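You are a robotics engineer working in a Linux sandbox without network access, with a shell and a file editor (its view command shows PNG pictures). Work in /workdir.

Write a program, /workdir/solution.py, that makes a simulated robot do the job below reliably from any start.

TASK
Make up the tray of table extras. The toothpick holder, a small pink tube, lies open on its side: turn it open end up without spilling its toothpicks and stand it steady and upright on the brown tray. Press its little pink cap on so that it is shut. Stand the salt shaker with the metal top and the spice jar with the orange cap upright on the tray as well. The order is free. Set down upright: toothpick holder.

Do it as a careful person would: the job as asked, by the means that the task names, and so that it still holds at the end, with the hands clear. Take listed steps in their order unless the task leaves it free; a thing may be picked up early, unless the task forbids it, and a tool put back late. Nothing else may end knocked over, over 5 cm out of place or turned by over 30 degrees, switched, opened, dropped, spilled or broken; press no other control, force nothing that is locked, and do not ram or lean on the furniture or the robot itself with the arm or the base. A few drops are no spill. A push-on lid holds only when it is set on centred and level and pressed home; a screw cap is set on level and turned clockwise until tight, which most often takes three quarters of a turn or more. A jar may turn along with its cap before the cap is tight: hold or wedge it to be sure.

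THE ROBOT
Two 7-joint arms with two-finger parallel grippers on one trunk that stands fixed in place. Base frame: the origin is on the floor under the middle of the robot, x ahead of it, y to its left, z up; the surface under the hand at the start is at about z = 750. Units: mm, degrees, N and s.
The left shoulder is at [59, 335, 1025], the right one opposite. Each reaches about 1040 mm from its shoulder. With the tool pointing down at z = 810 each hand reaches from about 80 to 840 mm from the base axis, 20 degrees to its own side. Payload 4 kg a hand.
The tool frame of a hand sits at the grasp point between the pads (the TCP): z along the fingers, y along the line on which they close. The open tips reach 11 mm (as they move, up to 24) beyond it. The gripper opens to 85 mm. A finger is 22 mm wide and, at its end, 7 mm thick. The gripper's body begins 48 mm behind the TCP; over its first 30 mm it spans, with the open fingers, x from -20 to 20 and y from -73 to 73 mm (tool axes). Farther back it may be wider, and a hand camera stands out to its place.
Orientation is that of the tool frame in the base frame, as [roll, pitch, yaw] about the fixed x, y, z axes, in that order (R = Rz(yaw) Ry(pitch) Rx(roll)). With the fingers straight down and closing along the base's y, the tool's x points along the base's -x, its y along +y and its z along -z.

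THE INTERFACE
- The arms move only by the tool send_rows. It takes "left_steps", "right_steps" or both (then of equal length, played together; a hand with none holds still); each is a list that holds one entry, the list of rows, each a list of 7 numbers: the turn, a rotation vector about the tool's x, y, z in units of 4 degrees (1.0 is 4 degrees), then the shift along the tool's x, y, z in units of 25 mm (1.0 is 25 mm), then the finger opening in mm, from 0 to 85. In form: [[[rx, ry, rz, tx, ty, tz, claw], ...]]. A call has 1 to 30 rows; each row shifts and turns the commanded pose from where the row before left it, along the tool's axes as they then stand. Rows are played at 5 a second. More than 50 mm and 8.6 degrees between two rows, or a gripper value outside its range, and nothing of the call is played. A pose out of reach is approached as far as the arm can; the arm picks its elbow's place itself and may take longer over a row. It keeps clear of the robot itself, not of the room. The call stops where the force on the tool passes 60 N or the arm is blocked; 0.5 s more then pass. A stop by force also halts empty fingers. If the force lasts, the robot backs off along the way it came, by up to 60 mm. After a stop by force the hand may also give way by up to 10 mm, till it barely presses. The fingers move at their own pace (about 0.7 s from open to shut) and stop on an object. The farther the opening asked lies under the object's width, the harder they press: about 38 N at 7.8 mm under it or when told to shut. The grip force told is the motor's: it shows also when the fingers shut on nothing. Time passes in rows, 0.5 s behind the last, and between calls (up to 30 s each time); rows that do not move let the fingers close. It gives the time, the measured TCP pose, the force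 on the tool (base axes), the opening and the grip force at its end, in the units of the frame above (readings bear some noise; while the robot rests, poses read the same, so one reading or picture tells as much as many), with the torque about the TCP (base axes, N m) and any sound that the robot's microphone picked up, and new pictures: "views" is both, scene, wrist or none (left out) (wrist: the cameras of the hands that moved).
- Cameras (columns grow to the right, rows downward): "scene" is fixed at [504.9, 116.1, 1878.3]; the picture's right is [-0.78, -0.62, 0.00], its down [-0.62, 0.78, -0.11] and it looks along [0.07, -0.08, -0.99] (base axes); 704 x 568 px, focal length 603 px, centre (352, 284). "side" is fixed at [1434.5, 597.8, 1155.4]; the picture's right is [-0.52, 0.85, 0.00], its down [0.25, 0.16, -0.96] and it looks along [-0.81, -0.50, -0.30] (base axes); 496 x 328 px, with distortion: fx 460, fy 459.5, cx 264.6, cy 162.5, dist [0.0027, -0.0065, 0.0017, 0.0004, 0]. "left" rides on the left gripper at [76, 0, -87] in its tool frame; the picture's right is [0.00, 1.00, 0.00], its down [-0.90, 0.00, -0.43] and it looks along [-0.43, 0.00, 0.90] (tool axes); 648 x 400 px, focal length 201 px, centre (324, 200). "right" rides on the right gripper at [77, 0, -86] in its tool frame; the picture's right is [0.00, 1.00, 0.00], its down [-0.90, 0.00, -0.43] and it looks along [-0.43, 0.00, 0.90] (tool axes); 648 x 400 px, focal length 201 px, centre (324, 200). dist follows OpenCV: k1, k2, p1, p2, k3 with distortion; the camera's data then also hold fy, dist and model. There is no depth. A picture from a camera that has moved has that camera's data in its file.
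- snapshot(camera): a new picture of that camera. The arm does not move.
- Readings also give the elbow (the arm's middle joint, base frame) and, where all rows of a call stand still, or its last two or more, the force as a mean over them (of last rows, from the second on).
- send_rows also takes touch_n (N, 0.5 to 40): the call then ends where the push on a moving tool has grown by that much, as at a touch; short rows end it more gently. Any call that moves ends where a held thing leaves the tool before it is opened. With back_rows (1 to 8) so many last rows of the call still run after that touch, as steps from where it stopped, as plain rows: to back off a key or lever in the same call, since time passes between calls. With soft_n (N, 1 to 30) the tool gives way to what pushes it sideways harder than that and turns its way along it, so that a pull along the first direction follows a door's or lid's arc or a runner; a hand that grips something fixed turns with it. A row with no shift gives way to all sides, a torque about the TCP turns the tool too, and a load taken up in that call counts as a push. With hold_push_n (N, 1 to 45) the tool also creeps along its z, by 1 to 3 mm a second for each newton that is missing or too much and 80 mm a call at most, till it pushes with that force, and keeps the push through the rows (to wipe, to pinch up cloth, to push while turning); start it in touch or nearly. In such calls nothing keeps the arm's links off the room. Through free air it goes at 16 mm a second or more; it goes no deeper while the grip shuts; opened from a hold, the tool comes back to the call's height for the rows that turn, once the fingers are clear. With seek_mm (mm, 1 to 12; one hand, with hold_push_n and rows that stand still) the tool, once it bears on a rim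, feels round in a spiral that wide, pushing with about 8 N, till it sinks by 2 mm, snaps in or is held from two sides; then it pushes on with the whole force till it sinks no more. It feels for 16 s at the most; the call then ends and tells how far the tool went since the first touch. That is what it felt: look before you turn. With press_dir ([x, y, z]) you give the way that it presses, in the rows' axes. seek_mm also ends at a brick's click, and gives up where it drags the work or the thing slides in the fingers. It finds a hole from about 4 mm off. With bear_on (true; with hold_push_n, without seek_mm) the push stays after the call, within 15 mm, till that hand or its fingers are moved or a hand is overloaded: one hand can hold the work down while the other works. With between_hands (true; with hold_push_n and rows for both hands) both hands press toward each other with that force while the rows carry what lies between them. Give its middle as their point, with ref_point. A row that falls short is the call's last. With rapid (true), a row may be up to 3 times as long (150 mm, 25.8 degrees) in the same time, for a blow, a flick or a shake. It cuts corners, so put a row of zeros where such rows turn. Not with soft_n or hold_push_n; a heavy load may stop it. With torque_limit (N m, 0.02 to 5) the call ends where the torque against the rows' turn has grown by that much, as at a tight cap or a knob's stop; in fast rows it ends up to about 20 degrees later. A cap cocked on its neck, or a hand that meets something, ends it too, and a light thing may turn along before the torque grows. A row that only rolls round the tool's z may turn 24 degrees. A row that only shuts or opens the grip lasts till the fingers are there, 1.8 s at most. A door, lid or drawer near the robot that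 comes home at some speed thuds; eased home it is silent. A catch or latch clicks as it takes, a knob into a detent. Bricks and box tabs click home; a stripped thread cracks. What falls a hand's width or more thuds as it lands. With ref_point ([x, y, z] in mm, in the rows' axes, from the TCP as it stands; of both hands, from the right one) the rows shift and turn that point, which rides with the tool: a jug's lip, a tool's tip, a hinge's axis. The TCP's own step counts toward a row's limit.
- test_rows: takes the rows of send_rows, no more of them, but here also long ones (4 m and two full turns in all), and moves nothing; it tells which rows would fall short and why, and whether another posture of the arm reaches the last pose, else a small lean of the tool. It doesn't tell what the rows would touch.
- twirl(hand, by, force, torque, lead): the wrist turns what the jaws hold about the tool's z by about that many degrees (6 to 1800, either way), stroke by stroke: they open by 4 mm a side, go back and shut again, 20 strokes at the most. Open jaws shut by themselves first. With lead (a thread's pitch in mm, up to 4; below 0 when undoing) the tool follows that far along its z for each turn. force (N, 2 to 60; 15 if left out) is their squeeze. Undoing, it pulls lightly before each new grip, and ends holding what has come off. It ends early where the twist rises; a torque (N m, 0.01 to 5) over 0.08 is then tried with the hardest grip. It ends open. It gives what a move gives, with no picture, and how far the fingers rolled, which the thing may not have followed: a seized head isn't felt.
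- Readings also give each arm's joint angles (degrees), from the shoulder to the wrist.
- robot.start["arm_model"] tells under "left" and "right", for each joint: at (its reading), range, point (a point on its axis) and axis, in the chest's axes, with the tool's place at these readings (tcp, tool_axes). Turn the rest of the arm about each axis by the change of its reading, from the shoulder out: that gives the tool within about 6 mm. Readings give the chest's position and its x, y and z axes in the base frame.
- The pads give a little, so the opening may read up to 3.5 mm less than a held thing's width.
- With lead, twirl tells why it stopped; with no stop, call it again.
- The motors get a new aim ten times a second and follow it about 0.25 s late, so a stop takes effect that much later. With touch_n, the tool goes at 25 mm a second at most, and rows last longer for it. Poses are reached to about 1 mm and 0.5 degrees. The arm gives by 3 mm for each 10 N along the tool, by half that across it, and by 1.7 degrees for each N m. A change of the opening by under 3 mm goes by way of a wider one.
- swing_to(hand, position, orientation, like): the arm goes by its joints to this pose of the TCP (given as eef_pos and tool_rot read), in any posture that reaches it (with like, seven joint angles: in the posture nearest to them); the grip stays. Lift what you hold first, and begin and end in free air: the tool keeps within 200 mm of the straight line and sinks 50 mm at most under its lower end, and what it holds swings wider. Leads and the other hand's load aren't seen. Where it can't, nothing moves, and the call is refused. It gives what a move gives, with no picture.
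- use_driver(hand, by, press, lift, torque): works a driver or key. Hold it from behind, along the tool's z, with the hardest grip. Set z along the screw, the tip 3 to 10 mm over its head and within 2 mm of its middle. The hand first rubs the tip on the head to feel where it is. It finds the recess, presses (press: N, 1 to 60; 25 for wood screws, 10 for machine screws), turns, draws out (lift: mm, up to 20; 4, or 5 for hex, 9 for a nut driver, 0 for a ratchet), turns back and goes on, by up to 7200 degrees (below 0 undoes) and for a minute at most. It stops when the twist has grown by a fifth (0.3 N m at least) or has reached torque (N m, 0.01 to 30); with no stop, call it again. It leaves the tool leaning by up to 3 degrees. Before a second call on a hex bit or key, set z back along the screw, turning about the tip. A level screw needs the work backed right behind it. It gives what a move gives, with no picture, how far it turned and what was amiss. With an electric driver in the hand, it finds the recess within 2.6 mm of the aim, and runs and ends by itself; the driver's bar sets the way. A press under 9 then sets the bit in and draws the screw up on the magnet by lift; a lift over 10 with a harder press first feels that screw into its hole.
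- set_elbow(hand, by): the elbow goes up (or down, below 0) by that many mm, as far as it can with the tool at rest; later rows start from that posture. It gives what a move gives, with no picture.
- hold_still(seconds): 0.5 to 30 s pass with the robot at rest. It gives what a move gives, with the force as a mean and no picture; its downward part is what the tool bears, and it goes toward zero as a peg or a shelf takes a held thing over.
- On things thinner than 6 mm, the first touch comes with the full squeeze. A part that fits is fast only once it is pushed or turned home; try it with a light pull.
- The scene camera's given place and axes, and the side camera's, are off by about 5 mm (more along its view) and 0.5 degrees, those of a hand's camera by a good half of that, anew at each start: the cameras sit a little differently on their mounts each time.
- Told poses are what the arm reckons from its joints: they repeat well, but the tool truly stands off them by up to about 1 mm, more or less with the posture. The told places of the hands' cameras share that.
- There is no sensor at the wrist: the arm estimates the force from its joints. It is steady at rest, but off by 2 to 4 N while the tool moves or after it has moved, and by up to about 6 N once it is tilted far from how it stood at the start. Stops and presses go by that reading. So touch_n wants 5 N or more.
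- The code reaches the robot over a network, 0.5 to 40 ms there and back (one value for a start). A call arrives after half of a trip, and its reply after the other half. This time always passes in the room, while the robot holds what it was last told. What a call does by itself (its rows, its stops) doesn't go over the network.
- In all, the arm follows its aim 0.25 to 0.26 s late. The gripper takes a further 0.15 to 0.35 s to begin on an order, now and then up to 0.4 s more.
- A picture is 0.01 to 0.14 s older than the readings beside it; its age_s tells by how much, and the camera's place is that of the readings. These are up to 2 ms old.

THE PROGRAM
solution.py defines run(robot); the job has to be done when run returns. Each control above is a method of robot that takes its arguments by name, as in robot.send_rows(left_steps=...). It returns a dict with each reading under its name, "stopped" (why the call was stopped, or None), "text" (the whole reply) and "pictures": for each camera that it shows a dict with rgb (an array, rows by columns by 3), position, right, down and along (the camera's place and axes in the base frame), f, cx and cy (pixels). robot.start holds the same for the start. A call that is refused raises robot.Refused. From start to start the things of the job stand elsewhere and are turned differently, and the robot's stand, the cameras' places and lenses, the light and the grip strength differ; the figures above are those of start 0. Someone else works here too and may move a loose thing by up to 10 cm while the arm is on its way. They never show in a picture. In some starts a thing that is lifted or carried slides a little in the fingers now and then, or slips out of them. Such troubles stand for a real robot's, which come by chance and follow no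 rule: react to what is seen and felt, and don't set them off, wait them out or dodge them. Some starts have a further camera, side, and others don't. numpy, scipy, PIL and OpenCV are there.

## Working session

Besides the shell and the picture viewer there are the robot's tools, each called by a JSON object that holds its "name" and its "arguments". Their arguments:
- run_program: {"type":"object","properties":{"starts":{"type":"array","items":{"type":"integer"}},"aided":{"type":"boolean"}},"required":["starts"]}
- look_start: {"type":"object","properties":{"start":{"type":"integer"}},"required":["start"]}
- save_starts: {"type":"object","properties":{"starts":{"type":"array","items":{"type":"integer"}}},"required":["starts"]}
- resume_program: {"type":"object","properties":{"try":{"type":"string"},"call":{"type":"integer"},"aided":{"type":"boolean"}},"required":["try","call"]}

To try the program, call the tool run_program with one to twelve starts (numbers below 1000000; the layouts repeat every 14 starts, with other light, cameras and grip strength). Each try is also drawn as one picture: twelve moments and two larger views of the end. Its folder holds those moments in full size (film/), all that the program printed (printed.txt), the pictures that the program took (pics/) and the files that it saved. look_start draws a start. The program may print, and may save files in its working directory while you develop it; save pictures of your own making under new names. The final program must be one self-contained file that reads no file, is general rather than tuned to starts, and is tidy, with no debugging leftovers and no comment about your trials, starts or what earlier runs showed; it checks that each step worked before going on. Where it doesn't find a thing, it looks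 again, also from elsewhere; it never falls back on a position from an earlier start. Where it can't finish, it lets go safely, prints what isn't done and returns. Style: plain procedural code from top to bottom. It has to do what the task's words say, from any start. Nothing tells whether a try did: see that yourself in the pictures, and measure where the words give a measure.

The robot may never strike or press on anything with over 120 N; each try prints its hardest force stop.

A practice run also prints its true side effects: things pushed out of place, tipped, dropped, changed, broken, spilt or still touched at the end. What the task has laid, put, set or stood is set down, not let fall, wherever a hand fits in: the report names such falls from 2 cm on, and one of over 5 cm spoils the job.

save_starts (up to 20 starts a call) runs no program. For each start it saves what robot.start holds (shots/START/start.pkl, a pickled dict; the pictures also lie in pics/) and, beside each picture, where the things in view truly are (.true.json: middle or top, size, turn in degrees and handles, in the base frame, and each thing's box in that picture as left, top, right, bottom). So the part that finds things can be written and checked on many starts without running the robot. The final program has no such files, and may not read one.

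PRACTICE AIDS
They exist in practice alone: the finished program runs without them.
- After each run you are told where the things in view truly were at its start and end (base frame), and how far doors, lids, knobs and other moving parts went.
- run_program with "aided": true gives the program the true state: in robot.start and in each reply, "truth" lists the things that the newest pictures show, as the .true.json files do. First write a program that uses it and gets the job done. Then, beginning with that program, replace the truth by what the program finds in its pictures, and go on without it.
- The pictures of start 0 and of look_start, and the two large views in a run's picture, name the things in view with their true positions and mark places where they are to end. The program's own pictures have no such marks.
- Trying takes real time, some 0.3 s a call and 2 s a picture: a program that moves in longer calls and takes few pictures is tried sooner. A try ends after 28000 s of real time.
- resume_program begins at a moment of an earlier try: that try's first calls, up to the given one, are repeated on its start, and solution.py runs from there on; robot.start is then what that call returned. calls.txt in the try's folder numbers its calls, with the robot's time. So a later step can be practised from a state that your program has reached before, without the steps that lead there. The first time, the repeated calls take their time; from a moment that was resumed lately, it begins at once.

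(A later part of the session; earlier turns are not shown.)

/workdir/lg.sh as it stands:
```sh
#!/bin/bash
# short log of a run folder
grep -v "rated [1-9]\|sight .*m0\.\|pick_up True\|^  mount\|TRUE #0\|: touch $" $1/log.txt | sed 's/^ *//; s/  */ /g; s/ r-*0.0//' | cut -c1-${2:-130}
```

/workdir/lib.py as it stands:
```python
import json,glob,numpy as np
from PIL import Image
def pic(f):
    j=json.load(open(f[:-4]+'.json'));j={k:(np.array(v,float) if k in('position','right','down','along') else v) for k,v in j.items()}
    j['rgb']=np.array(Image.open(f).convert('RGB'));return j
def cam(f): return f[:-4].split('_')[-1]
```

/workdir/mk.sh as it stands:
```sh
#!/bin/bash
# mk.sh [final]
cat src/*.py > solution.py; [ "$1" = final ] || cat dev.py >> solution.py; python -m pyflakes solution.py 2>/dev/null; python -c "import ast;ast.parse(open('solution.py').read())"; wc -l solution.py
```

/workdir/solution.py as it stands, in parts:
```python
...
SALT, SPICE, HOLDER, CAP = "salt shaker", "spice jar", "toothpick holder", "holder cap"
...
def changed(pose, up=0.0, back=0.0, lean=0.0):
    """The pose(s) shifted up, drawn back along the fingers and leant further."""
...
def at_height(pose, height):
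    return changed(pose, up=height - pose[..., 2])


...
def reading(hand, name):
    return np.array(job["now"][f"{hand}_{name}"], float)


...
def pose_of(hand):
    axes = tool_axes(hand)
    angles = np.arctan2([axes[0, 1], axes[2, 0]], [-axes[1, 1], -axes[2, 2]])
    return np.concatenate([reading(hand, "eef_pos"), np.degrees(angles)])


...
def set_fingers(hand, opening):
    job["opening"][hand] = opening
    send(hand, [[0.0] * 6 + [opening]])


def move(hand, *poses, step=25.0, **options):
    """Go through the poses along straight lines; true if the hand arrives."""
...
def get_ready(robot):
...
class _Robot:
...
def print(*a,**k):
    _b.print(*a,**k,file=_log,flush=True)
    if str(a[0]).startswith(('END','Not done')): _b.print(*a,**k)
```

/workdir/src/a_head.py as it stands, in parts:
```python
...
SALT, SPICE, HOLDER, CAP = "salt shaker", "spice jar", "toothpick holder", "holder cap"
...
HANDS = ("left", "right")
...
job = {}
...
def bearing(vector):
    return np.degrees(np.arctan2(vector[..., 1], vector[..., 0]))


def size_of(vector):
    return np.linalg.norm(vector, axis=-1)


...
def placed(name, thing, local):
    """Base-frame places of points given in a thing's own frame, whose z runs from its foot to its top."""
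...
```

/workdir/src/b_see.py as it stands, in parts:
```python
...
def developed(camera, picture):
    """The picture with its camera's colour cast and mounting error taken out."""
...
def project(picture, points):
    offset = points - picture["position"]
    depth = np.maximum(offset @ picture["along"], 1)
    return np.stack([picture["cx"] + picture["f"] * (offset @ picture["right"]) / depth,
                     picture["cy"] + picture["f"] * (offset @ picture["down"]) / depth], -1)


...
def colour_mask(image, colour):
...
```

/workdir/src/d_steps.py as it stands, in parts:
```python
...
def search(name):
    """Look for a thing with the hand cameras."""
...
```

{"name": "run_program", "arguments": {"starts": [2,5,6,7,8,9,10,11,12,13,19], "aided": true}}

```text
start 2: the program ran to its end; ended at 405 s after 212 calls; force stops 0; side effects: none; picture: runs/020_start2/film.png
truly, at the start (base frame, mm): toothpick holder middle [429.0, -161.0, 764.0], turned -45.0 degrees; canteen tray middle [505.0, 202.0, 761.0], turned 82.0 degrees; salt shaker middle [781.0, 38.0, 794.0], turned 65.0 degrees; spice jar middle [940.0, 239.0, 800.0], turned -173.0 degrees; jug lid middle [632.0, -402.0, 970.0], turned 28.0 degrees; holder cap middle [610.0, -140.0, 755.0], turned -90.0 degrees; curry plate middle [446.0, -317.0, 764.0], turned -50.0 degrees; water jug middle [610.0, -414.0, 859.0], turned 28.0 degrees; chicken scrap middle [780.0, -232.0, 765.0], turned -117.0 degrees; chicken bone middle [795.0, -239.0, 766.0], turned -142.0 degrees; chicken scrap middle [801.0, -259.0, 767.0], turned -70.0 degrees; flatbread piece middle [815.0, -242.0, 758.0]; chicken scrap middle [822.0, -245.0, 765.0], turned -105.0 degrees; bread plate middle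 [825.0, -255.0, 764.0], turned -80.0 degrees; yoghurt plate middle [446.0, -505.0, 764.0], turned -15.0 degrees; jug lid middle [701.0, -570.0, 997.0], turned 2.0 degrees
truly, at the end (base frame, mm): toothpick holder middle [550.0, 76.0, 785.0], turned -44.0 degrees; canteen tray middle [505.0, 202.0, 761.0], turned 82.0 degrees; salt shaker middle [555.0, 346.0, 798.0], turned 125.0 degrees; spice jar middle [544.0, 253.0, 804.0], turned -119.0 degrees
END #212 t404 cpu 45 True misses 0

start 5: the program ran to its end; ended at 331 s after 174 calls; force stops 0; side effects: none; picture: runs/020_start5/film.png
truly, at the start (base frame, mm): toothpick holder middle [429.0, -211.0, 764.0], turned -45.0 degrees; canteen tray middle [570.0, 120.0, 761.0], turned -90.0 degrees; salt shaker middle [663.0, -133.0, 794.0], turned -175.0 degrees; spice jar middle [890.0, 190.0, 800.0], turned 168.0 degrees; jug lid middle [632.0, -452.0, 970.0], turned 28.0 degrees; curry plate middle [446.0, -367.0, 764.0], turned -50.0 degrees; water jug middle [610.0, -464.0, 859.0], turned 28.0 degrees; holder cap middle [610.0, -190.0, 755.0], turned -90.0 degrees; chicken scrap middle [780.0, -282.0, 765.0], turned -117.0 degrees; tumbler middle [680.0, 445.0, 796.0], turned -90.0 degrees; yoghurt plate middle [446.0, -555.0, 764.0], turned -15.0 degrees; chicken bone middle [795.0, -289.0, 766.0], turned -142.0 degrees; chicken scrap middle [801.0, -309.0, 767.0], turned -70.0 degrees; jug lid middle [701.0, -620.0, 997.0], turned 2.0 degrees; flatbread piece middle [815.0, -292.0, 758.0]; chicken scrap middle [822.0, -295.0, 765.0], turned -105.0 degrees
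truly, at the end (base frame, mm): toothpick holder middle [580.0, 10.0, 785.0], turned -56.0 degrees; canteen tray middle [570.0, 120.0, 761.0], turned -90.0 degrees; salt shaker middle [491.0, 244.0, 798.0], turned -178.0 degrees; spice jar middle [652.0, 253.0, 804.0], turned 178.0 degrees
END #174 t331 cpu 42 True misses 0

start 6: the program ran to its end; ended at 869 s after 455 calls; force stops 0; side effects: none; picture: runs/020_start6/film.png
truly, at the start (base frame, mm): toothpick holder middle [379.0, -161.0, 764.0], turned -45.0 degrees; canteen tray middle [460.0, 189.0, 761.0], turned -177.0 degrees; salt shaker middle [797.0, 11.0, 794.0], turned -166.0 degrees; spice jar middle [850.0, 229.0, 800.0], turned 72.0 degrees; jug lid middle [582.0, -402.0, 970.0], turned 28.0 degrees; curry plate middle [396.0, -317.0, 764.0], turned -50.0 degrees; water jug middle [560.0, -414.0, 859.0], turned 28.0 degrees; holder cap middle [560.0, -140.0, 755.0], turned -90.0 degrees; tumbler middle [630.0, 495.0, 796.0], turned -90.0 degrees; mug middle [765.0, 475.0, 797.0], turned 110.0 degrees; lid middle [850.0, 229.0, 844.0], turned 72.0 degrees; chicken scrap middle [730.0, -232.0, 765.0], turned -117.0 degrees
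truly, at the end (base frame, mm): toothpick holder middle [440.0, 111.0, 785.0], turned -41.0 degrees; canteen tray middle [460.0, 189.0, 761.0], turned -177.0 degrees; salt shaker middle [609.0, 121.0, 798.0], turned -178.0 degrees; spice jar middle [592.0, 257.0, 804.0], turned -5.0 degrees; holder cap middle [401.0, 69.0, 759.0], turned 138.0 degrees; toothpick middle [437.0, 107.0, 784.0], turned -53.0 degrees; toothpick middle [439.0, 108.0, 784.0], turned -52.0 degrees; toothpick middle [440.0, 110.0, 784.0], turned -30.0 degrees
Not done: the holder cap is not pressed on.
END #455 t869 cpu 102 False misses 0

start 7: the program ran to its end; ended at 669 s after 370 calls; force stops 0; side effects: none; picture: runs/020_start7/film.png
truly, at the start (base frame, mm): toothpick holder middle [821.0, 111.0, 764.0], turned 135.0 degrees; canteen tray middle [704.0, -191.0, 761.0], turned 6.0 degrees; salt shaker middle [214.0, 102.0, 794.0], turned -143.0 degrees; spice jar middle [327.0, -37.0, 800.0], turned 64.0 degrees; jug lid middle [617.0, 353.0, 970.0], turned -152.0 degrees; water jug middle [640.0, 364.0, 859.0], turned -152.0 degrees; chicken scrap middle [449.0, 209.0, 767.0], turned 110.0 degrees; lid middle [327.0, -37.0, 844.0], turned 64.0 degrees; chicken bone middle [455.0, 189.0, 766.0], turned 38.0 degrees; chicken scrap middle [470.0, 182.0, 765.0], turned 63.0 degrees; chicken scrap middle [428.0, 195.0, 765.0], turned 75.0 degrees; bread plate middle [425.0, 205.0, 764.0], turned 100.0 degrees; serving spoon middle [383.0, 207.0, 780.0], turned 56.0 degrees; flatbread piece middle [435.0, 192.0, 758.0]; jug lid middle [549.0, 520.0, 997.0], turned -178.0 degrees; potato piece middle [373.0, 397.0, 777.0], turned 52.0 degrees
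truly, at the end (base frame, mm): toothpick holder middle [569.0, -201.0, 785.0], turned 97.0 degrees; canteen tray middle [704.0, -191.0, 761.0], turned 6.0 degrees; salt shaker middle [710.0, -271.0, 798.0], turned 129.0 degrees; spice jar middle [804.0, -113.0, 804.0], turned 98.0 degrees; jug lid middle [549.0, 520.0, 997.0], turned -178.0 degrees; underplate middle [348.0, 391.0, 764.0], turned 110.0 degrees
Not done: the holder cap is not pressed on.
END #370 t669 cpu 79 False misses 0

start 8: the program ran to its end; ended at 335 s after 184 calls; force stops 0; side effects: none; picture: runs/020_start8/film.png
truly, at the start (base frame, mm): toothpick holder middle [429.0, -161.0, 764.0], turned -45.0 degrees; canteen tray middle [548.0, 138.0, 761.0], turned -99.0 degrees; salt shaker middle [860.0, -83.0, 794.0], turned -143.0 degrees; spice jar middle [972.0, -82.0, 800.0], turned 146.0 degrees; jug lid middle [632.0, -402.0, 970.0], turned 28.0 degrees; water jug middle [610.0, -414.0, 859.0], turned 28.0 degrees; curry plate middle [446.0, -317.0, 764.0], turned -50.0 degrees; jug lid middle [701.0, -570.0, 997.0], turned 2.0 degrees; holder cap middle [610.0, -140.0, 755.0], turned -90.0 degrees; yoghurt plate middle [446.0, -505.0, 764.0], turned -15.0 degrees; water jug middle [679.0, -571.0, 869.0], turned 2.0 degrees; chicken scrap middle [780.0, -232.0, 765.0], turned -117.0 degrees; chicken bone middle [795.0, -239.0, 766.0], turned -142.0 degrees; chicken scrap middle [801.0, -259.0, 767.0], turned -70.0 degrees; chicken scrap middle [822.0, -245.0, 765.0], turned -105.0 degrees; flatbread piece middle [815.0, -242.0, 758.0]
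truly, at the end (base frame, mm): toothpick holder middle [597.0, 13.0, 785.0], turned -44.0 degrees; canteen tray middle [548.0, 138.0, 761.0], turned -99.0 degrees; salt shaker middle [646.0, 269.0, 798.0], turned -156.0 degrees; spice jar middle [522.0, 291.0, 804.0], turned -124.0 degrees
END #184 t335 cpu 38 True misses 0

start 9: the program ran to its end; ended at 396 s after 207 calls; force stops 0; side effects: none; picture: runs/020_start9/film.png
truly, at the start (base frame, mm): toothpick holder middle [379.0, -111.0, 764.0], turned -45.0 degrees; canteen tray middle [440.0, 182.0, 761.0], turned 101.0 degrees; salt shaker middle [680.0, 131.0, 794.0], turned -16.0 degrees; spice jar middle [957.0, 62.0, 800.0], turned 29.0 degrees; jug lid middle [582.0, -352.0, 970.0], turned 28.0 degrees; water jug middle [560.0, -364.0, 859.0], turned 28.0 degrees; curry plate middle [396.0, -267.0, 764.0], turned -50.0 degrees; holder cap middle [560.0, -90.0, 755.0], turned -90.0 degrees; tumbler middle [630.0, 545.0, 796.0], turned -90.0 degrees; mug middle [765.0, 525.0, 797.0], turned 110.0 degrees; chicken scrap middle [730.0, -182.0, 765.0], turned -117.0 degrees; jug lid middle [651.0, -520.0, 997.0], turned 2.0 degrees; yoghurt plate middle [396.0, -455.0, 764.0], turned -15.0 degrees; chicken bone middle [745.0, -189.0, 766.0], turned -142.0 degrees; chicken scrap middle [751.0, -209.0, 767.0], turned -70.0 degrees
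truly, at the end (base frame, mm): toothpick holder middle [503.0, 119.0, 785.0], turned -121.0 degrees; canteen tray middle [440.0, 182.0, 761.0], turned 101.0 degrees; salt shaker middle [488.0, 341.0, 798.0], turned -30.0 degrees; spice jar middle [364.0, 225.0, 804.0], turned -56.0 degrees; lid middle [364.0, 225.0, 848.0], turned -56.0 degrees
END #207 t396 cpu 51 True misses 0

start 10: the program ran to its end; ended at 526 s after 279 calls; force stops 0; side effects: none; picture: runs/020_start10/film.png
truly, at the start (base frame, mm): toothpick holder middle [479.0, -161.0, 764.0], turned -45.0 degrees; canteen tray middle [543.0, 204.0, 761.0], turned -85.0 degrees; salt shaker middle [969.0, -44.0, 794.0], turned -71.0 degrees; spice jar middle [987.0, 81.0, 800.0], turned -62.0 degrees; curry plate middle [496.0, -317.0, 764.0], turned -50.0 degrees; jug lid middle [682.0, -402.0, 970.0], turned 28.0 degrees; holder cap middle [660.0, -140.0, 755.0], turned -90.0 degrees; water jug middle [660.0, -414.0, 859.0], turned 28.0 degrees; tumbler middle [730.0, 495.0, 796.0], turned -90.0 degrees; chicken scrap middle [830.0, -232.0, 765.0], turned -117.0 degrees; yoghurt plate middle [496.0, -505.0, 764.0], turned -15.0 degrees; chicken bone middle [845.0, -239.0, 766.0], turned -142.0 degrees; teaspoon middle [695.0, 630.0, 757.0], turned -84.0 degrees; mug middle [865.0, 475.0, 797.0], turned 110.0 degrees; chicken scrap middle [851.0, -259.0, 767.0], turned -70.0 degrees; flatbread piece middle [865.0, -242.0, 758.0]
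truly, at the end (base frame, mm): toothpick holder middle [512.0, 94.0, 785.0], turned -138.0 degrees; canteen tray middle [543.0, 204.0, 761.0], turned -85.0 degrees; salt shaker middle [609.0, 340.0, 798.0], turned -104.0 degrees; spice jar middle [498.0, 342.0, 804.0], turned -120.0 degrees
Not done: the spice jar is not upright on the tray.
END #279 t526 cpu 78 True misses 0

start 11: the program ran to its end; ended at 321 s after 168 calls; force stops 0; side effects: none; picture: runs/020_start11/film.png
truly, at the start (base frame, mm): toothpick holder middle [429.0, -211.0, 764.0], turned -45.0 degrees; canteen tray middle [626.0, 93.0, 761.0], turned 8.0 degrees; salt shaker middle [722.0, -139.0, 794.0], turned 142.0 degrees; spice jar middle [904.0, 240.0, 800.0], turned -92.0 degrees; holder cap middle [610.0, -190.0, 755.0], turned -90.0 degrees; jug lid middle [632.0, -452.0, 970.0], turned 28.0 degrees; curry plate middle [446.0, -367.0, 764.0], turned -50.0 degrees; water jug middle [610.0, -464.0, 859.0], turned 28.0 degrees
truly, at the end (base frame, mm): toothpick holder middle [525.0, 21.0, 785.0], turned -58.0 degrees; canteen tray middle [626.0, 93.0, 761.0], turned 8.0 degrees; salt shaker middle [769.0, 128.0, 798.0], turned 146.0 degrees; spice jar middle [690.0, 194.0, 804.0], turned -171.0 degrees; holder cap middle [525.0, 21.0, 819.0], turned -57.0 degrees
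END #168 t321 cpu 39 True misses 0

start 12: the program ran to its end; ended at 464 s after 257 calls; force stops 0; side effects: none; picture: runs/020_start12/film.png
truly, at the start (base frame, mm): toothpick holder middle [821.0, 111.0, 764.0], turned 135.0 degrees; canteen tray middle [691.0, -162.0, 761.0], turned 90.0 degrees; salt shaker middle [581.0, 171.0, 794.0], turned 131.0 degrees; spice jar middle [226.0, -142.0, 800.0], turned -65.0 degrees; jug lid middle [617.0, 353.0, 970.0], turned -152.0 degrees; serving spoon middle [383.0, 207.0, 780.0], turned 56.0 degrees; chicken bone middle [455.0, 189.0, 766.0], turned 38.0 degrees; chicken scrap middle [428.0, 195.0, 765.0], turned 75.0 degrees; chicken scrap middle [449.0, 209.0, 767.0], turned 110.0 degrees; chicken scrap middle [470.0, 182.0, 765.0], turned 63.0 degrees; bread plate middle [425.0, 205.0, 764.0], turned 100.0 degrees; flatbread piece middle [435.0, 192.0, 758.0]; lid middle [226.0, -142.0, 844.0], turned -65.0 degrees; water jug middle [640.0, 364.0, 859.0], turned -152.0 degrees; jug lid middle [549.0, 520.0, 997.0], turned -178.0 degrees; chicken piece middle [342.0, 378.0, 777.0], turned 130.0 degrees
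truly, at the end (base frame, mm): toothpick holder middle [624.0, -107.0, 785.0], turned -64.0 degrees; canteen tray middle [691.0, -162.0, 761.0], turned 90.0 degrees; salt shaker middle [751.0, -277.0, 798.0], turned 172.0 degrees; spice jar middle [626.0, -321.0, 804.0], turned -134.0 degrees; jug lid middle [549.0, 520.0, 997.0], turned -178.0 degrees; tub lid middle [275.0, 600.0, 754.0], turned 98.0 degrees; chicken piece middle [343.0, 416.0, 776.0], turned 152.0 degrees; food tub middle [351.0, 395.0, 788.0], turned 129.0 degrees; chicken piece middle [342.0, 378.0, 777.0], turned 130.0 degrees; potato piece middle [373.0, 397.0, 777.0], turned 52.0 degrees; underplate middle [348.0, 391.0, 764.0], turned 110.0 degrees
Not done: the holder cap is not pressed on.
END #257 t464 cpu 66 False misses 0

start 13: the program ran to its end; ended at 586 s after 297 calls; force stops 0; side effects: none; picture: runs/020_start13/film.png
truly, at the start (base frame, mm): toothpick holder middle [379.0, -211.0, 764.0], turned -45.0 degrees; canteen tray middle [431.0, 139.0, 761.0], turned -95.0 degrees; salt shaker middle [845.0, 10.0, 794.0], turned 156.0 degrees; spice jar middle [892.0, 207.0, 800.0], turned -77.0 degrees; jug lid middle [582.0, -452.0, 970.0], turned 28.0 degrees; holder cap middle [560.0, -190.0, 755.0], turned -90.0 degrees; water jug middle [560.0, -464.0, 859.0], turned 28.0 degrees; curry plate middle [396.0, -367.0, 764.0], turned -50.0 degrees; chicken scrap middle [730.0, -282.0, 765.0], turned -117.0 degrees; chicken bone middle [745.0, -289.0, 766.0], turned -142.0 degrees; chicken scrap middle [751.0, -309.0, 767.0], turned -70.0 degrees; tumbler middle [630.0, 445.0, 796.0], turned -90.0 degrees; flatbread piece middle [765.0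, -292.0, 758.0]; chicken scrap middle [772.0, -295.0, 765.0], turned -105.0 degrees; bread plate middle [775.0, -305.0, 764.0], turned -80.0 degrees; yoghurt plate middle [396.0, -555.0, 764.0], turned -15.0 degrees
truly, at the end (base frame, mm): toothpick holder middle [502.0, 16.0, 785.0], turned -67.0 degrees; canteen tray middle [431.0, 139.0, 761.0], turned -95.0 degrees; salt shaker middle [513.0, 262.0, 798.0], turned 106.0 degrees; spice jar middle [338.0, 234.0, 804.0], turned -22.0 degrees; lid middle [338.0, 234.0, 848.0], turned -22.0 degrees; holder cap middle [502.0, 16.0, 819.0], turned -66.0 degrees
END #297 t586 cpu 89 True misses 0

start 19: the program ran to its end; ended at 914 s after 430 calls; force stops 0; side effects: none; picture: runs/020_start19/film.png
truly, at the start (base frame, mm): toothpick holder middle [429.0, -211.0, 764.0], turned -45.0 degrees; canteen tray middle [570.0, 120.0, 761.0], turned -90.0 degrees; salt shaker middle [663.0, -133.0, 794.0], turned -175.0 degrees; spice jar middle [890.0, 190.0, 800.0], turned 168.0 degrees; jug lid middle [632.0, -452.0, 970.0], turned 28.0 degrees; curry plate middle [446.0, -367.0, 764.0], turned -50.0 degrees; holder cap middle [610.0, -190.0, 755.0], turned -90.0 degrees; water jug middle [610.0, -464.0, 859.0], turned 28.0 degrees; tumbler middle [680.0, 445.0, 796.0], turned -90.0 degrees; chicken scrap middle [780.0, -282.0, 765.0], turned -117.0 degrees; chicken bone middle [795.0, -289.0, 766.0], turned -142.0 degrees; chicken scrap middle [801.0, -309.0, 767.0], turned -70.0 degrees; yoghurt plate middle [446.0, -555.0, 764.0], turned -15.0 degrees; lid middle [890.0, 190.0, 844.0], turned 168.0 degrees; flatbread piece middle [815.0, -292.0, 758.0]; chicken scrap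 middle [822.0, -295.0, 765.0], turned -105.0 degrees
truly, at the end (base frame, mm): toothpick holder middle [550.0, 21.0, 785.0], turned 37.0 degrees; canteen tray middle [570.0, 120.0, 761.0], turned -90.0 degrees; salt shaker middle [588.0, 263.0, 798.0], turned -159.0 degrees; spice jar middle [643.0, 175.0, 804.0], turned -147.0 degrees
Not done: the salt shaker is not upright on the tray.
END #430 t914 cpu 144 True misses 1
```

```bash
cd /workdir
for s in 6 7 12; do echo "== $s"; ./lg.sh runs/020_start$s 120 | awk '/ADVANCE cap/{f=1} f' | grep -v "INHAND.*holder" | head -32; done
```

```text
== 6
#152 t296 ADVANCE cap [ 558.1 -141.2] h1 m0.24
INHAND #161 cap [-0.2 0.1 20.1] tilt 3 w 29.3 at [ 560. -141. 756.]
cap in hand -1.3 line 0.00
cap in hand -2.1 line 0.04
cap in hand -1.9 line 0.05
#177 t333 aim [436.7 114.1 810.4 227.9 0. ] holder [437.5 115. ] h228 m0.24
cap in hand -1.9 line 0.03
cap in hand -1.7 line 0.03
#185 t346 aim [436.4 113.3 810.4 227.9 0. ] holder [437.2 114.3] h228 m0.24
cap in hand -1.5 line 0.03
cap in hand -1.9 line 0.05
#194 t362 aim [435.6 113.1 810.4 228.1 0. ] holder [436.4 114.1] h228 m0.24
#206 t391 ADVANCE cap [474.9 155.1] h48 m0.31
cap in hand 0.5 line 0.29
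#222 t426 ADVANCE cap [474.9 154.6] h48 m0.26
rated 0 ok 0.0s 
rated 0 ok 1.3s 
advance FAILED
#223 t426 ADVANCE cap [474.9 154.6] h48 m0.26
rated 0 ok 0.0s 
#244 t468 ADVANCE cap [335.5 180.3] h-7 m0.24
INHAND #252 cap [-8.2 -0.3 23.8] tilt 0 w 28.8 at [336. 178. 759.]
#269 t510 ADVANCE cap [336. 179.6] LYING h172 m0.12
rated 0 ok 0.0s 
INHAND #277 cap [ 1.1 -0.3 13.1] tilt 90 w 28.8 at [335. 181. 768.]
#290 t554 ADVANCE cap [335.5 88.1] LYING h141 m0.23
rated 0 ok 0.0s 
#309 t598 ADVANCE cap [346.8 103.9] LYING h128 m0.19
INHAND #317 cap [ 3.3 0.4 22.3] tilt 90 w 28.8 at [346. 103. 769.]
#334 t640 ADVANCE cap [345.9 102.6] h35 m0.33
INHAND #342 cap [ 1.2 -0.1 20.4] tilt 179 w 28.8 at [346. 105. 760.]
cap in hand 0.9 line 0.11
== 7
#135 t235 ADVANCE cap [638.3 89. ] h1 m0.23
rated 0 ok 0.0s 
INHAND #142 cap [ 0.2 -0.1 25. ] tilt 1 w 28.8 at [640. 89. 755.]
#156 t274 ADVANCE cap [ 635.8 -106.1] h29 m0.28
INHAND #164 cap [-0.2 0.1 21.8] tilt 0 w 28.8 at [ 634. -106. 759.]
cap in hand 0.3 line 0.18
#172 t305 ADVANCE cap [ 632.8 -107.5] h27 m0.27
rated 0 ok 0.0s 
INHAND #187 cap [-2.3 -1.1 23. ] tilt 4 w 28.8 at [ 634. -248. 789.]
#197 t352 ADVANCE cap [ 597.1 -290.8] h20 m0.27
INHAND #205 cap [-8.8 0.8 23.5] tilt 0 w 28.8 at [ 599. -289. 759.]
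#222 t393 ADVANCE cap [ 598.6 -291.5] LYING h111 m0.19
INHAND #230 cap [ 3.7 0.3 23. ] tilt 90 w 28.8 at [ 600. -291. 769.]
#247 t433 ADVANCE cap [ 597.9 -295.1] h19 m0.27
INHAND #255 cap [-1.3 0.6 21.7] tilt 180 w 28.8 at [ 601. -293. 759.]
cap in hand 0.3 line 0.16
cap in hand 0.3 line 0.10
cap in hand 0.3 line 0.05
#263 t459 aim [ 569.6 -201. 810.4 96.6 0. ] holder [ 569.6 -200.7] h367 m0.35
#264 t461 send_rows r [ 572.3 -232.4 856. ] F [0.1, -0.8, 1.0] w 0.0 stopped in row 9 (right hand): the held thing left 
TRUE #264 t461 cap 666 -214 759 0 y -72.0
#266 t464 aim None holder [ 569.6 -200.7] h367 m0.35
#272 t476 ADVANCE cap [ 664.6 -216.1] h18 m0.25
INHAND #280 cap [-0.7 0.7 20.2] tilt 1 w 28.8 at [ 668. -214. 760.]
cap in hand -0.1 line 0.17
#288 t508 ADVANCE cap [ 665.8 -215.7] h17 m0.22
rated 0 ok 0.0s 
rated 0 ok 0.2s 
advance FAILED
#289 t508 ADVANCE cap [ 665.8 -215.7] h17 m0.22
rated 0 ok 0.0s 
INHAND #296 cap [-0.9 0.8 26.8] tilt 0 w 28.8 at [ 668. -215. 759.]
== 12
#197 t338 ADVANCE cap [640.8 88.6] h-2 m0.25
rated 0 ok 0.0s 
INHAND #205 cap [ 0.1 1.4 21.4] tilt 1 w 28.9 at [638. 90. 755.]
#218 t382 ADVANCE cap [595.1 -26.1] h11 m0.26
cap in hand -0.5 line 0.21
#234 t415 ADVANCE cap [597.6 -26.4] h11 m0.33
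rated 0 ok 0.0s 
rated 0 ok 0.1s 
advance FAILED
#235 t415 ADVANCE cap [597.6 -26.4] h11 m0.33
rated 0 ok 0.0s 
rated 0 ok 0.1s 
advance FAILED
#236 t415 ADVANCE cap [597.6 -26.4] h11 m0.33
rated 0 ok 0.0s 
rated 0 ok 0.1s 
advance FAILED
#237 t415 ADVANCE cap [597.6 -26.4] h11 m0.33
rated 0 ok 0.0s 
rated 0 ok 0.1s 
advance FAILED
#238 t415 ADVANCE cap [597.6 -26.4] h11 m0.33
rated 0 ok 0.0s 
rated 0 ok 0.1s 
advance FAILED
#239 t415 INSPECT
mouth_shade h207 0.21
Not done: the holder cap is not pressed on.
END #257 t464 cpu 66 False misses 0
```

```bash
cd /workdir; sed -n '/#161/,/#206/p' runs/020_start6/log.txt | grep -v "rated\|sight" | cut -c1-140 | head -24; cat > t18.py <<'E'
import glob,pickle,re,sys
exec(open('src/a_head.py').read());exec(open('src/b_see.py').read())
from lib import *
from PIL import ImageDraw
ims=[]
for d in sys.argv[1:]:
    job.clear();job.update({'white':{}, 'mount offset':{}, 'shut':False})
    m=re.search(r"mount (.*)",open(d+'/log.txt').read()).group(1);job['mount offset']=eval(m,{'array':np.array})
    L=re.findall(r'cap in hand (\S+) line (\S+)',open(d+'/log.txt').read());k=0
    for f in sorted(glob.glob(d+'/pics/*.png')):
        if cam(f) not in HANDS: continue
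        p=developed(cam(f),pic(f))
        if p['position'][2]>905 or abs(p['along'][2]+0.9)>0.02: continue
        z=np.array([0,0,-1.]);x=-(p['along']-z*(p['along']@z));x/=size_of(x)
        tcp=p['position']-76.5*x+86.5*z
        cap=dict(at=tcp[:2],heading=bearing(x),lying=False,rise=tcp[2]-26.4-750)
        c=project(p,placed(CAP,cap,np.array([[0,0,10.]])))[0]
        if colour_mask(p['image'][int(c[1]):,int(c[0]):][:1,:1],'pink')[0,0]:
            im=Image.fromarray(p['rgb']).resize((150,150),Image.BICUBIC,box=(c[0]-32,c[1]-32,c[0]+32,c[1]+32));ImageDraw.Draw(im).text((1,1),d.split('start')[1]+' '+f.split('/')[-1][:3]+' '+(L[k][1] if k<len(L) else ''));ims.append(im);k+=1
o=Image.new('RGB',(150*10,150*((len(ims)+9)//10)))
for i,im in enumerate(ims):o.paste(im,(i%10*150,i//10*150))
o.save('v/m.png')
E
rm -f v/m.png; python t18.py runs/020_start6 runs/020_start7 runs/020_start12
```

```text
      INHAND #161 cap [-0.2  0.1 20.1] tilt 3 w 29.3 at [ 560. -141.  756.]
  #161 t319 pick_up True [ 559.8 -141.1  776.1  178.7    0.1] w 29.3
  cap in hand -1.3 line 0.00
  cap in hand -2.1 line 0.04
  cap in hand -1.9 line 0.05
  #177 t333 aim [436.7 114.1 810.4 227.9   0. ] holder [437.5 115. ] h228 m0.24 r0.0
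   #180 t341 send_rows l [437.5 113.4 839.9] F [0.3, -1.2, 3.1] w 29.3 stopped in row 20 (left hand): touch 
  cap in hand -1.9 line 0.03
  cap in hand -1.7 line 0.03
  #185 t346 aim [436.4 113.3 810.4 227.9   0. ] holder [437.2 114.3] h228 m0.24 r0.0
   #188 t355 send_rows l [436.5 113.5 839.1] F [1.5, -1.2, 1.5] w 29.3 stopped in row 21 (left hand): touch 
  cap in hand -1.5 line 0.03
  cap in hand -1.9 line 0.05
  #194 t362 aim [435.6 113.1 810.4 228.1   0. ] holder [436.4 114.1] h228 m0.24 r0.0
   #197 t370 send_rows l [436.5 111.  841.4] F [2.3, -1.4, 2.1] w 28.8 stopped in row 17 (left hand): touch 
   #200 t379 send_rows l [476.2 156.5 779.5] F [1.9, -1.4, -0.1] w 28.8 stopped in row 25 (left hand): touch 
#206 t391 ADVANCE cap [474.9 155.1] h48 m0.31 r0.0
```

View /workdir/v/m.png

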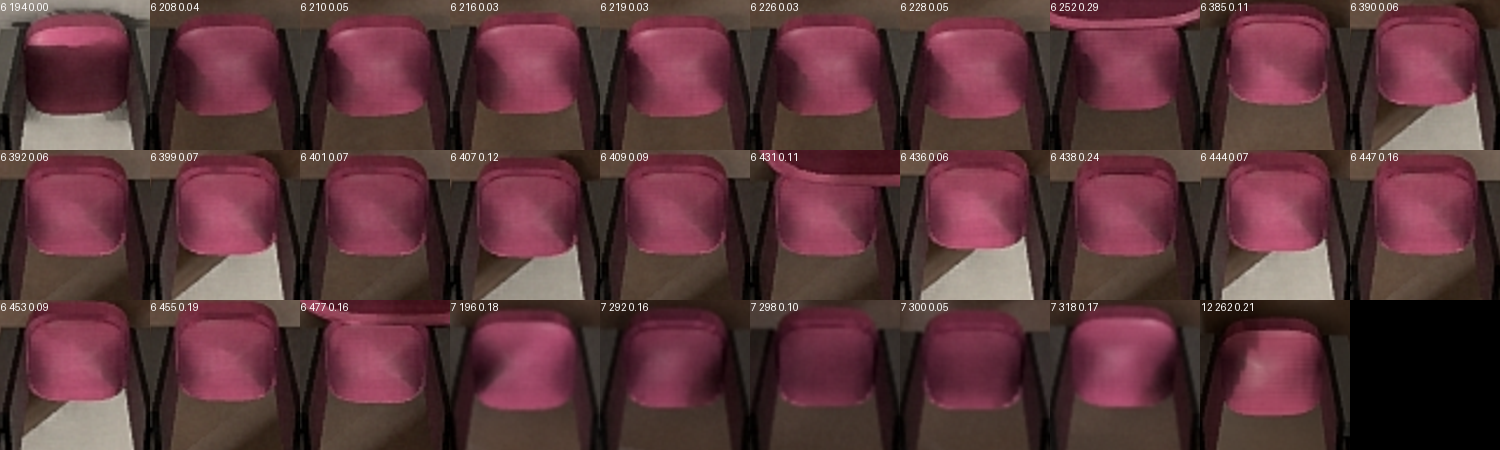

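```bash
cd /workdir; sed -n 175,182p runs/020_start6/calls.txt | tr '\n' ';'; cat > x3.py <<'E'


def TT(tag):
    r=job['robot'].snapshot(camera='left');print(tag,pose_of('left'),reading('left','width'),reading('left','contact_force'),[(t['name'][:9],t['centre'],t.get('tilt'),t.get('yaw')) for t in r['truth'] if t['name'] in (CAP,HOLDER)])
def run(robot):
    get_ready(_Robot(robot));hand='left';job['opening'][hand]=0.
    TT('before');aim=pose_of(hand)
    for n in (16,22,30):
        move(hand, at_height(aim, 827), step=1.0, touch_n=n);TT(n)
        if 'snap' in job['now']['text']:return
        move(hand,aim)
    move(hand, at_height(aim, 827), step=1.0, touch_n=8);p=pose_of(hand)
    set_fingers(hand,40.);TT('open');move(hand,changed(p,up=16));set_fingers(hand,0.)
    move(hand, changed(p,up=-5), step=1.0, touch_n=16);TT('top')
E
./mk.sh; cat x3.py >> solution.py
```

```text
175 330.9 s snapshot;176 332.7 s send_rows;177 332.8 s snapshot;178 335.4 s send_rows;179 336.1 s send_rows;180 340.8 s send_rows;181 343.5 s send_rows;182 344.6 s send_rows;1175 solution.py
```

{"name": "resume_program", "arguments": {"try": "020_start6", "call": 179, "aided": true}}

```text
start 6: the program ran to its end; ended at 368 s after 20 calls; force stops 0; side effects: pick holder/cap is still touched; picture: runs/021_start6/film.png
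truly, at the start (base frame, mm): toothpick holder middle [379.0, -161.0, 764.0], turned -45.0 degrees; canteen tray middle [460.0, 189.0, 761.0], turned -177.0 degrees; salt shaker middle [797.0, 11.0, 794.0], turned -166.0 degrees; spice jar middle [850.0, 229.0, 800.0], turned 72.0 degrees; jug lid middle [582.0, -402.0, 970.0], turned 28.0 degrees; curry plate middle [396.0, -317.0, 764.0], turned -50.0 degrees; water jug middle [560.0, -414.0, 859.0], turned 28.0 degrees; holder cap middle [560.0, -140.0, 755.0], turned -90.0 degrees; tumbler middle [630.0, 495.0, 796.0], turned -90.0 degrees; mug middle [765.0, 475.0, 797.0], turned 110.0 degrees; lid middle [850.0, 229.0, 844.0], turned 72.0 degrees; chicken scrap middle [730.0, -232.0, 765.0], turned -117.0 degrees
truly, at the end (base frame, mm): toothpick holder middle [436.0, 115.0, 785.0], turned -43.0 degrees; canteen tray middle [460.0, 189.0, 761.0], turned -177.0 degrees; salt shaker middle [609.0, 121.0, 798.0], turned -178.0 degrees; spice jar middle [592.0, 257.0, 804.0], turned -5.0 degrees; holder cap middle [436.0, 115.0, 819.0], turned -42.0 degrees; lid middle [592.0, 257.0, 848.0], turned -5.0 degrees; tumbler middle [630.0, 495.0, 796.0], turned -90.0 degrees; curry plate middle [396.0, -317.0, 764.0], turned -50.0 degrees
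```

```bash
cd /workdir; cat $(ls -d runs/* | tail -1)/log.txt | cut -c1-200
```

```text
      TRUE #0 t336 holder 438 114 785 0 y -42.0
      TRUE #0 t336 tray 460 189 761 0 y -177.0
      TRUE #0 t336 salt 609 121 798 0 y -178.0
      TRUE #0 t336 spice 592 257 804 0 y -5.0
      INHAND #0 cap [ 0.3 -0.2 20.3] tilt 3 w 29.3 at [436. 114. 828.]
  mount {'left': array([-0.2,  1.7, -2.4]), 'right': array([ 1. ,  2.8, -3.6]), 'scene': array([ 4.9, -0.1,  0. ])}
before [ 436.1  114.3  848.3 -132.3   -0. ] 29.3 [ 2.  -1.6  1.1] [('toothpick', [438.0, 114.0, 785.0], 0, -42.0), ('holder ca', [437.0, 114.0, 828.0], 3, -41.0)]
   #2 t344 send_rows l [437.3 113.5 839. ] F [1.4, -0.1, 2.1] w 29.3 stopped in row 20 (left hand): touch 
16 [ 437.3  113.5  839.  -132.2   -0.1] 29.3 [ 1.4 -0.1  2.1] [('toothpick', [438.0, 114.0, 785.0], 0, -42.0), ('holder ca', [438.0, 114.0, 819.0], 2, -42.0)]
   #5 t349 send_rows l [436.1 114.3 839.6] F [2.4, -1.2, 3.5] w 28.8 stopped in row 22 (left hand): touch 
22 [ 436.1  114.3  839.6 -132.3   -0.1] 28.8 [ 2.4 -1.2  3.5] [('toothpick', [437.0, 114.0, 785.0], 1, -42.0), ('holder ca', [437.0, 114.0, 820.0], 2, -42.0)]
   #8 t355 send_rows l [437.  113.1 837.8] F [-1.4, 1.1, 23.1] w 28.8 None ['heard: snap']
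  #9 t356 MOVE SHORT [ 437.3  112.9  837.8 -132.3   -0.1] want [ 436.1  114.3  827.  -132.3   -0. ] q [ 36.7  32.1  10.1 106.3  -8.1  41.9 110.3]
30 [ 437.3  112.9  837.8 -132.3   -0.1] 28.8 [-0.9  0.9 22.7] [('toothpick', [437.0, 113.0, 785.0], 0, -43.0), ('holder ca', [438.0, 113.0, 818.0], 0, -42.0)]
      TRUE #11 t357 holder 436 115 785 0 y -43.0
      INHAND #11 cap [-0.7 -0.3 19.3] tilt 0 w 28.8 at [436. 115. 819.]
   #12 t358 hold_still r [ 216.   -57.3 1136.3] F [1.7, -0.2, -0.9] w 49.5 None ['heard: pop']
  #12 t358 MOVE SHORT [ 434.9  115.3  839.2 -132.4    0. ] want [ 436.1  114.3  848.3 -132.3   -0. ] q [ 36.6  31.9  10.  106.4  -7.9  42.4 110.2]
   #13 t360 send_rows l [435.  115.3 839.5] F [1.9, -1.7, 1.7] w 28.8 stopped in row 6 (left hand): touch 
open [ 434.7  116.3  838.2 -132.4    0. ] 39.6 [ 1.8 -1.5 -1.1] [('toothpick', [435.0, 115.0, 785.0], 0, -43.0), ('holder ca', [435.0, 115.0, 820.0], 0, -42.0)]
   #18 t368 send_rows l [435.8 114.7 848.1] F [1.7, -1.7, 1.3] w 0.0 stopped in row 18 (left hand): touch ['heard: snap']
top [ 435.8  114.7  848.1 -132.4    0.1] 0.0 [ 1.7 -1.7  1.3] [('toothpick', [436.0, 115.0, 785.0], 0, -43.0), ('holder ca', [436.0, 115.0, 819.0], 0, -42.0)]
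```

```bash
cd /workdir
echo == 10; ./lg.sh runs/020_start10 110 | grep -v "INHAND\|cap in hand\|mouth" | head -30; echo == 19; ./lg.sh runs/020_start19 110 | grep -v "cap in hand\|mouth" | head -52
```

```text
== 10
tray [545. 205.] h94 m0.92
#9 t25 ADVANCE salt [968.5 -44. ] h0 m0.05
TRUE #17 t44 salt 967 -44 831 9 y -71.0
TRUE #31 t61 salt 681 88 802 11 y -61.0
#32 t63 send_rows r [660.3 114.7 872.1] F [-1.3, 0.2, -1.1] w 0.0 stopped in row 2 (right hand): the held thin
TRUE #32 t63 salt 674 87 798 0 y -58.0
#36 t70 ADVANCE spice [985.3 81. ] h-3 m0.61
#48 t98 MOVE SHORT [958.2 99.8 841.9 -13.2 58.9] want [959.5 98.2 848. -13.5 58.8] q [ 16. 70. 3.3 52. 14.5 -0
#53 t108 sight spice None
#57 t117 ADVANCE spice [954.6 100.4] h50 m0.55
#92 t172 ADVANCE spice [503.6 390.1] LYING h76 m1.25
rated 0 ok 1.2s 
advance FAILED
#93 t172 ADVANCE spice [503.6 390.1] LYING h76 m1.25
rated 0 ok 1.2s 
advance FAILED
#94 t172 ADVANCE spice [503.6 390.1] LYING h76 m1.25
rated 0 ok 1.2s 
advance FAILED
#95 t172 ADVANCE spice [503.6 390.1] LYING h76 m1.25
rated 0 ok 1.3s 
advance FAILED
#96 t172 ADVANCE spice [503.6 390.1] LYING h76 m1.25
rated 0 ok 1.3s 
advance FAILED
#97 t172 ADVANCE holder [ 476.7 -161.3] LYING h45 m0.52
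TRUE #129 t268 holder 484 91 768 90 y 144.0
#135 t279 ADVANCE holder [483.3 89.6] LYING h52 m0.45
#138 swing_to REFUSED it found no way there; nothing moved
#140 t290 send_rows l [ 481.1 99.1 1100.2] F [2.0, 0.4, 2.4] w 50.4 None ['left hand out of reach, approached 
== 19
tray [570. 120.] h90 m0.92
#9 t25 ADVANCE salt [ 662.5 -132.5] h0 m0.05
INHAND #17 salt [-5.3 0.3 9. ] tilt 0 w 38.8 at [ 663. -132. 794.]
#34 t69 sight salt None
#38 t76 ADVANCE salt [629.5 499. ] h0 m0.36
#42 t88 sight salt None
#42 t88 pick_up False [629.5 499.5 894.1 -44.7 23.3] w 65.5
#46 t96 ADVANCE salt [ 233.5 -138.5] h0 m0.53
#51 t114 sight salt None
#51 t114 pick_up False [ 233. -137.9 894.1 145.6 44. ] w 65.2
#56 t125 ADVANCE spice [890.2 189.1] h5 m0.44
INHAND #65 spice [-7.6 -0.1 12. ] tilt 0 w 42.8 at [890. 191. 800.]
#83 t176 ADVANCE holder [ 426.8 -211.7] LYING h44 m0.62
INHAND #105 holder [-0.1 0.1 16.3] tilt 90 w 28.9 at [ 429. -211. 765.]
TRUE #107 t235 holder 444 -185 792 68 y -125.0
#108 t236 send_rows l [ 464.2 -152.2 813.6] F [-1.3, -0.9, 0.8] w 0.0 stopped in row 2 (left hand): the held t
TRUE #108 t236 holder 423 -143 765 91 y -44.0
TRUE #109 t239 holder 425 -144 764 90 y -43.0
#113 t246 ADVANCE holder [ 422.9 -144.8] LYING h47 m0.67
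INHAND #135 holder [ 0.8 -0.8 15.8] tilt 90 w 28.9 at [ 426. -145. 765.]
INHAND #138 holder [-0.9 -0.2 19.8] tilt 78 w 28.9 at [ 455. -107. 795.]
TRUE #147 t318 holder 549 17 768 90 y 36.0
#154 t331 ADVANCE holder [550.3 17. ] LYING h126 m0.40
INHAND #162 holder [-2.2 -0.2 16.6] tilt 90 w 28.9 at [548. 16. 768.]
#179 t372 ADVANCE cap [ 608.8 -191. ] h1 m0.25
INHAND #188 cap [-0.9 -0.2 19.8] tilt 3 w 29.3 at [ 610. -191. 756.]
#200 t404 aim [550.3 18.4 810.4 126.9 0. ] holder [550.6 18. ] h217 m0.28
#208 t418 aim [550.2 19.7 810.4 126.5 0. ] holder [550.5 19.3] h217 m0.28
#211 t427 send_rows r [550.2 21. 839.7] F [1.9, -0.4, 1.8] w 28.9 stopped in row 23 (right hand): touch ['hear
TRUE #211 t427 holder 551 21 785 0 y 37.0
INHAND #211 cap [-0.4 0.5 20.7] tilt 0 w 28.9 at [551. 21. 819.]
#217 t437 INSPECT
#221 t446 sight salt None
#237 t481 ADVANCE salt [629.5 499. ] h0 m0.37
#240 t490 sight salt None
#240 t490 pick_up False [629.1 499.3 895.6 -36.5 7.3] w 65.2
#243 t497 INSPECT
#247 t506 sight salt None
#260 t530 ADVANCE salt [629.5 499. ] h0 m0.37
#264 t542 sight salt None
#264 t542 pick_up False [629.2 498.9 895.4 -43.4 20. ] w 65.2
#268 t550 ADVANCE salt [ 233.5 -138.5] h0 m0.54
#273 t567 sight salt None
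#273 t567 pick_up False [ 232.7 -137.9 894.3 177.8 29.5] w 65.5
#278 t579 INSPECT
#282 t588 sight salt None
#294 t610 ADVANCE salt [629.5 499. ] h0 m0.36
#297 t620 sight salt None
#297 t620 pick_up False [629.7 497.8 895.9 -21.6 7.2] w 65.2
#300 t625 INSPECT
#303 t633 sight salt None
#314 t652 ADVANCE salt [629.5 499. ] h0 m0.36
```

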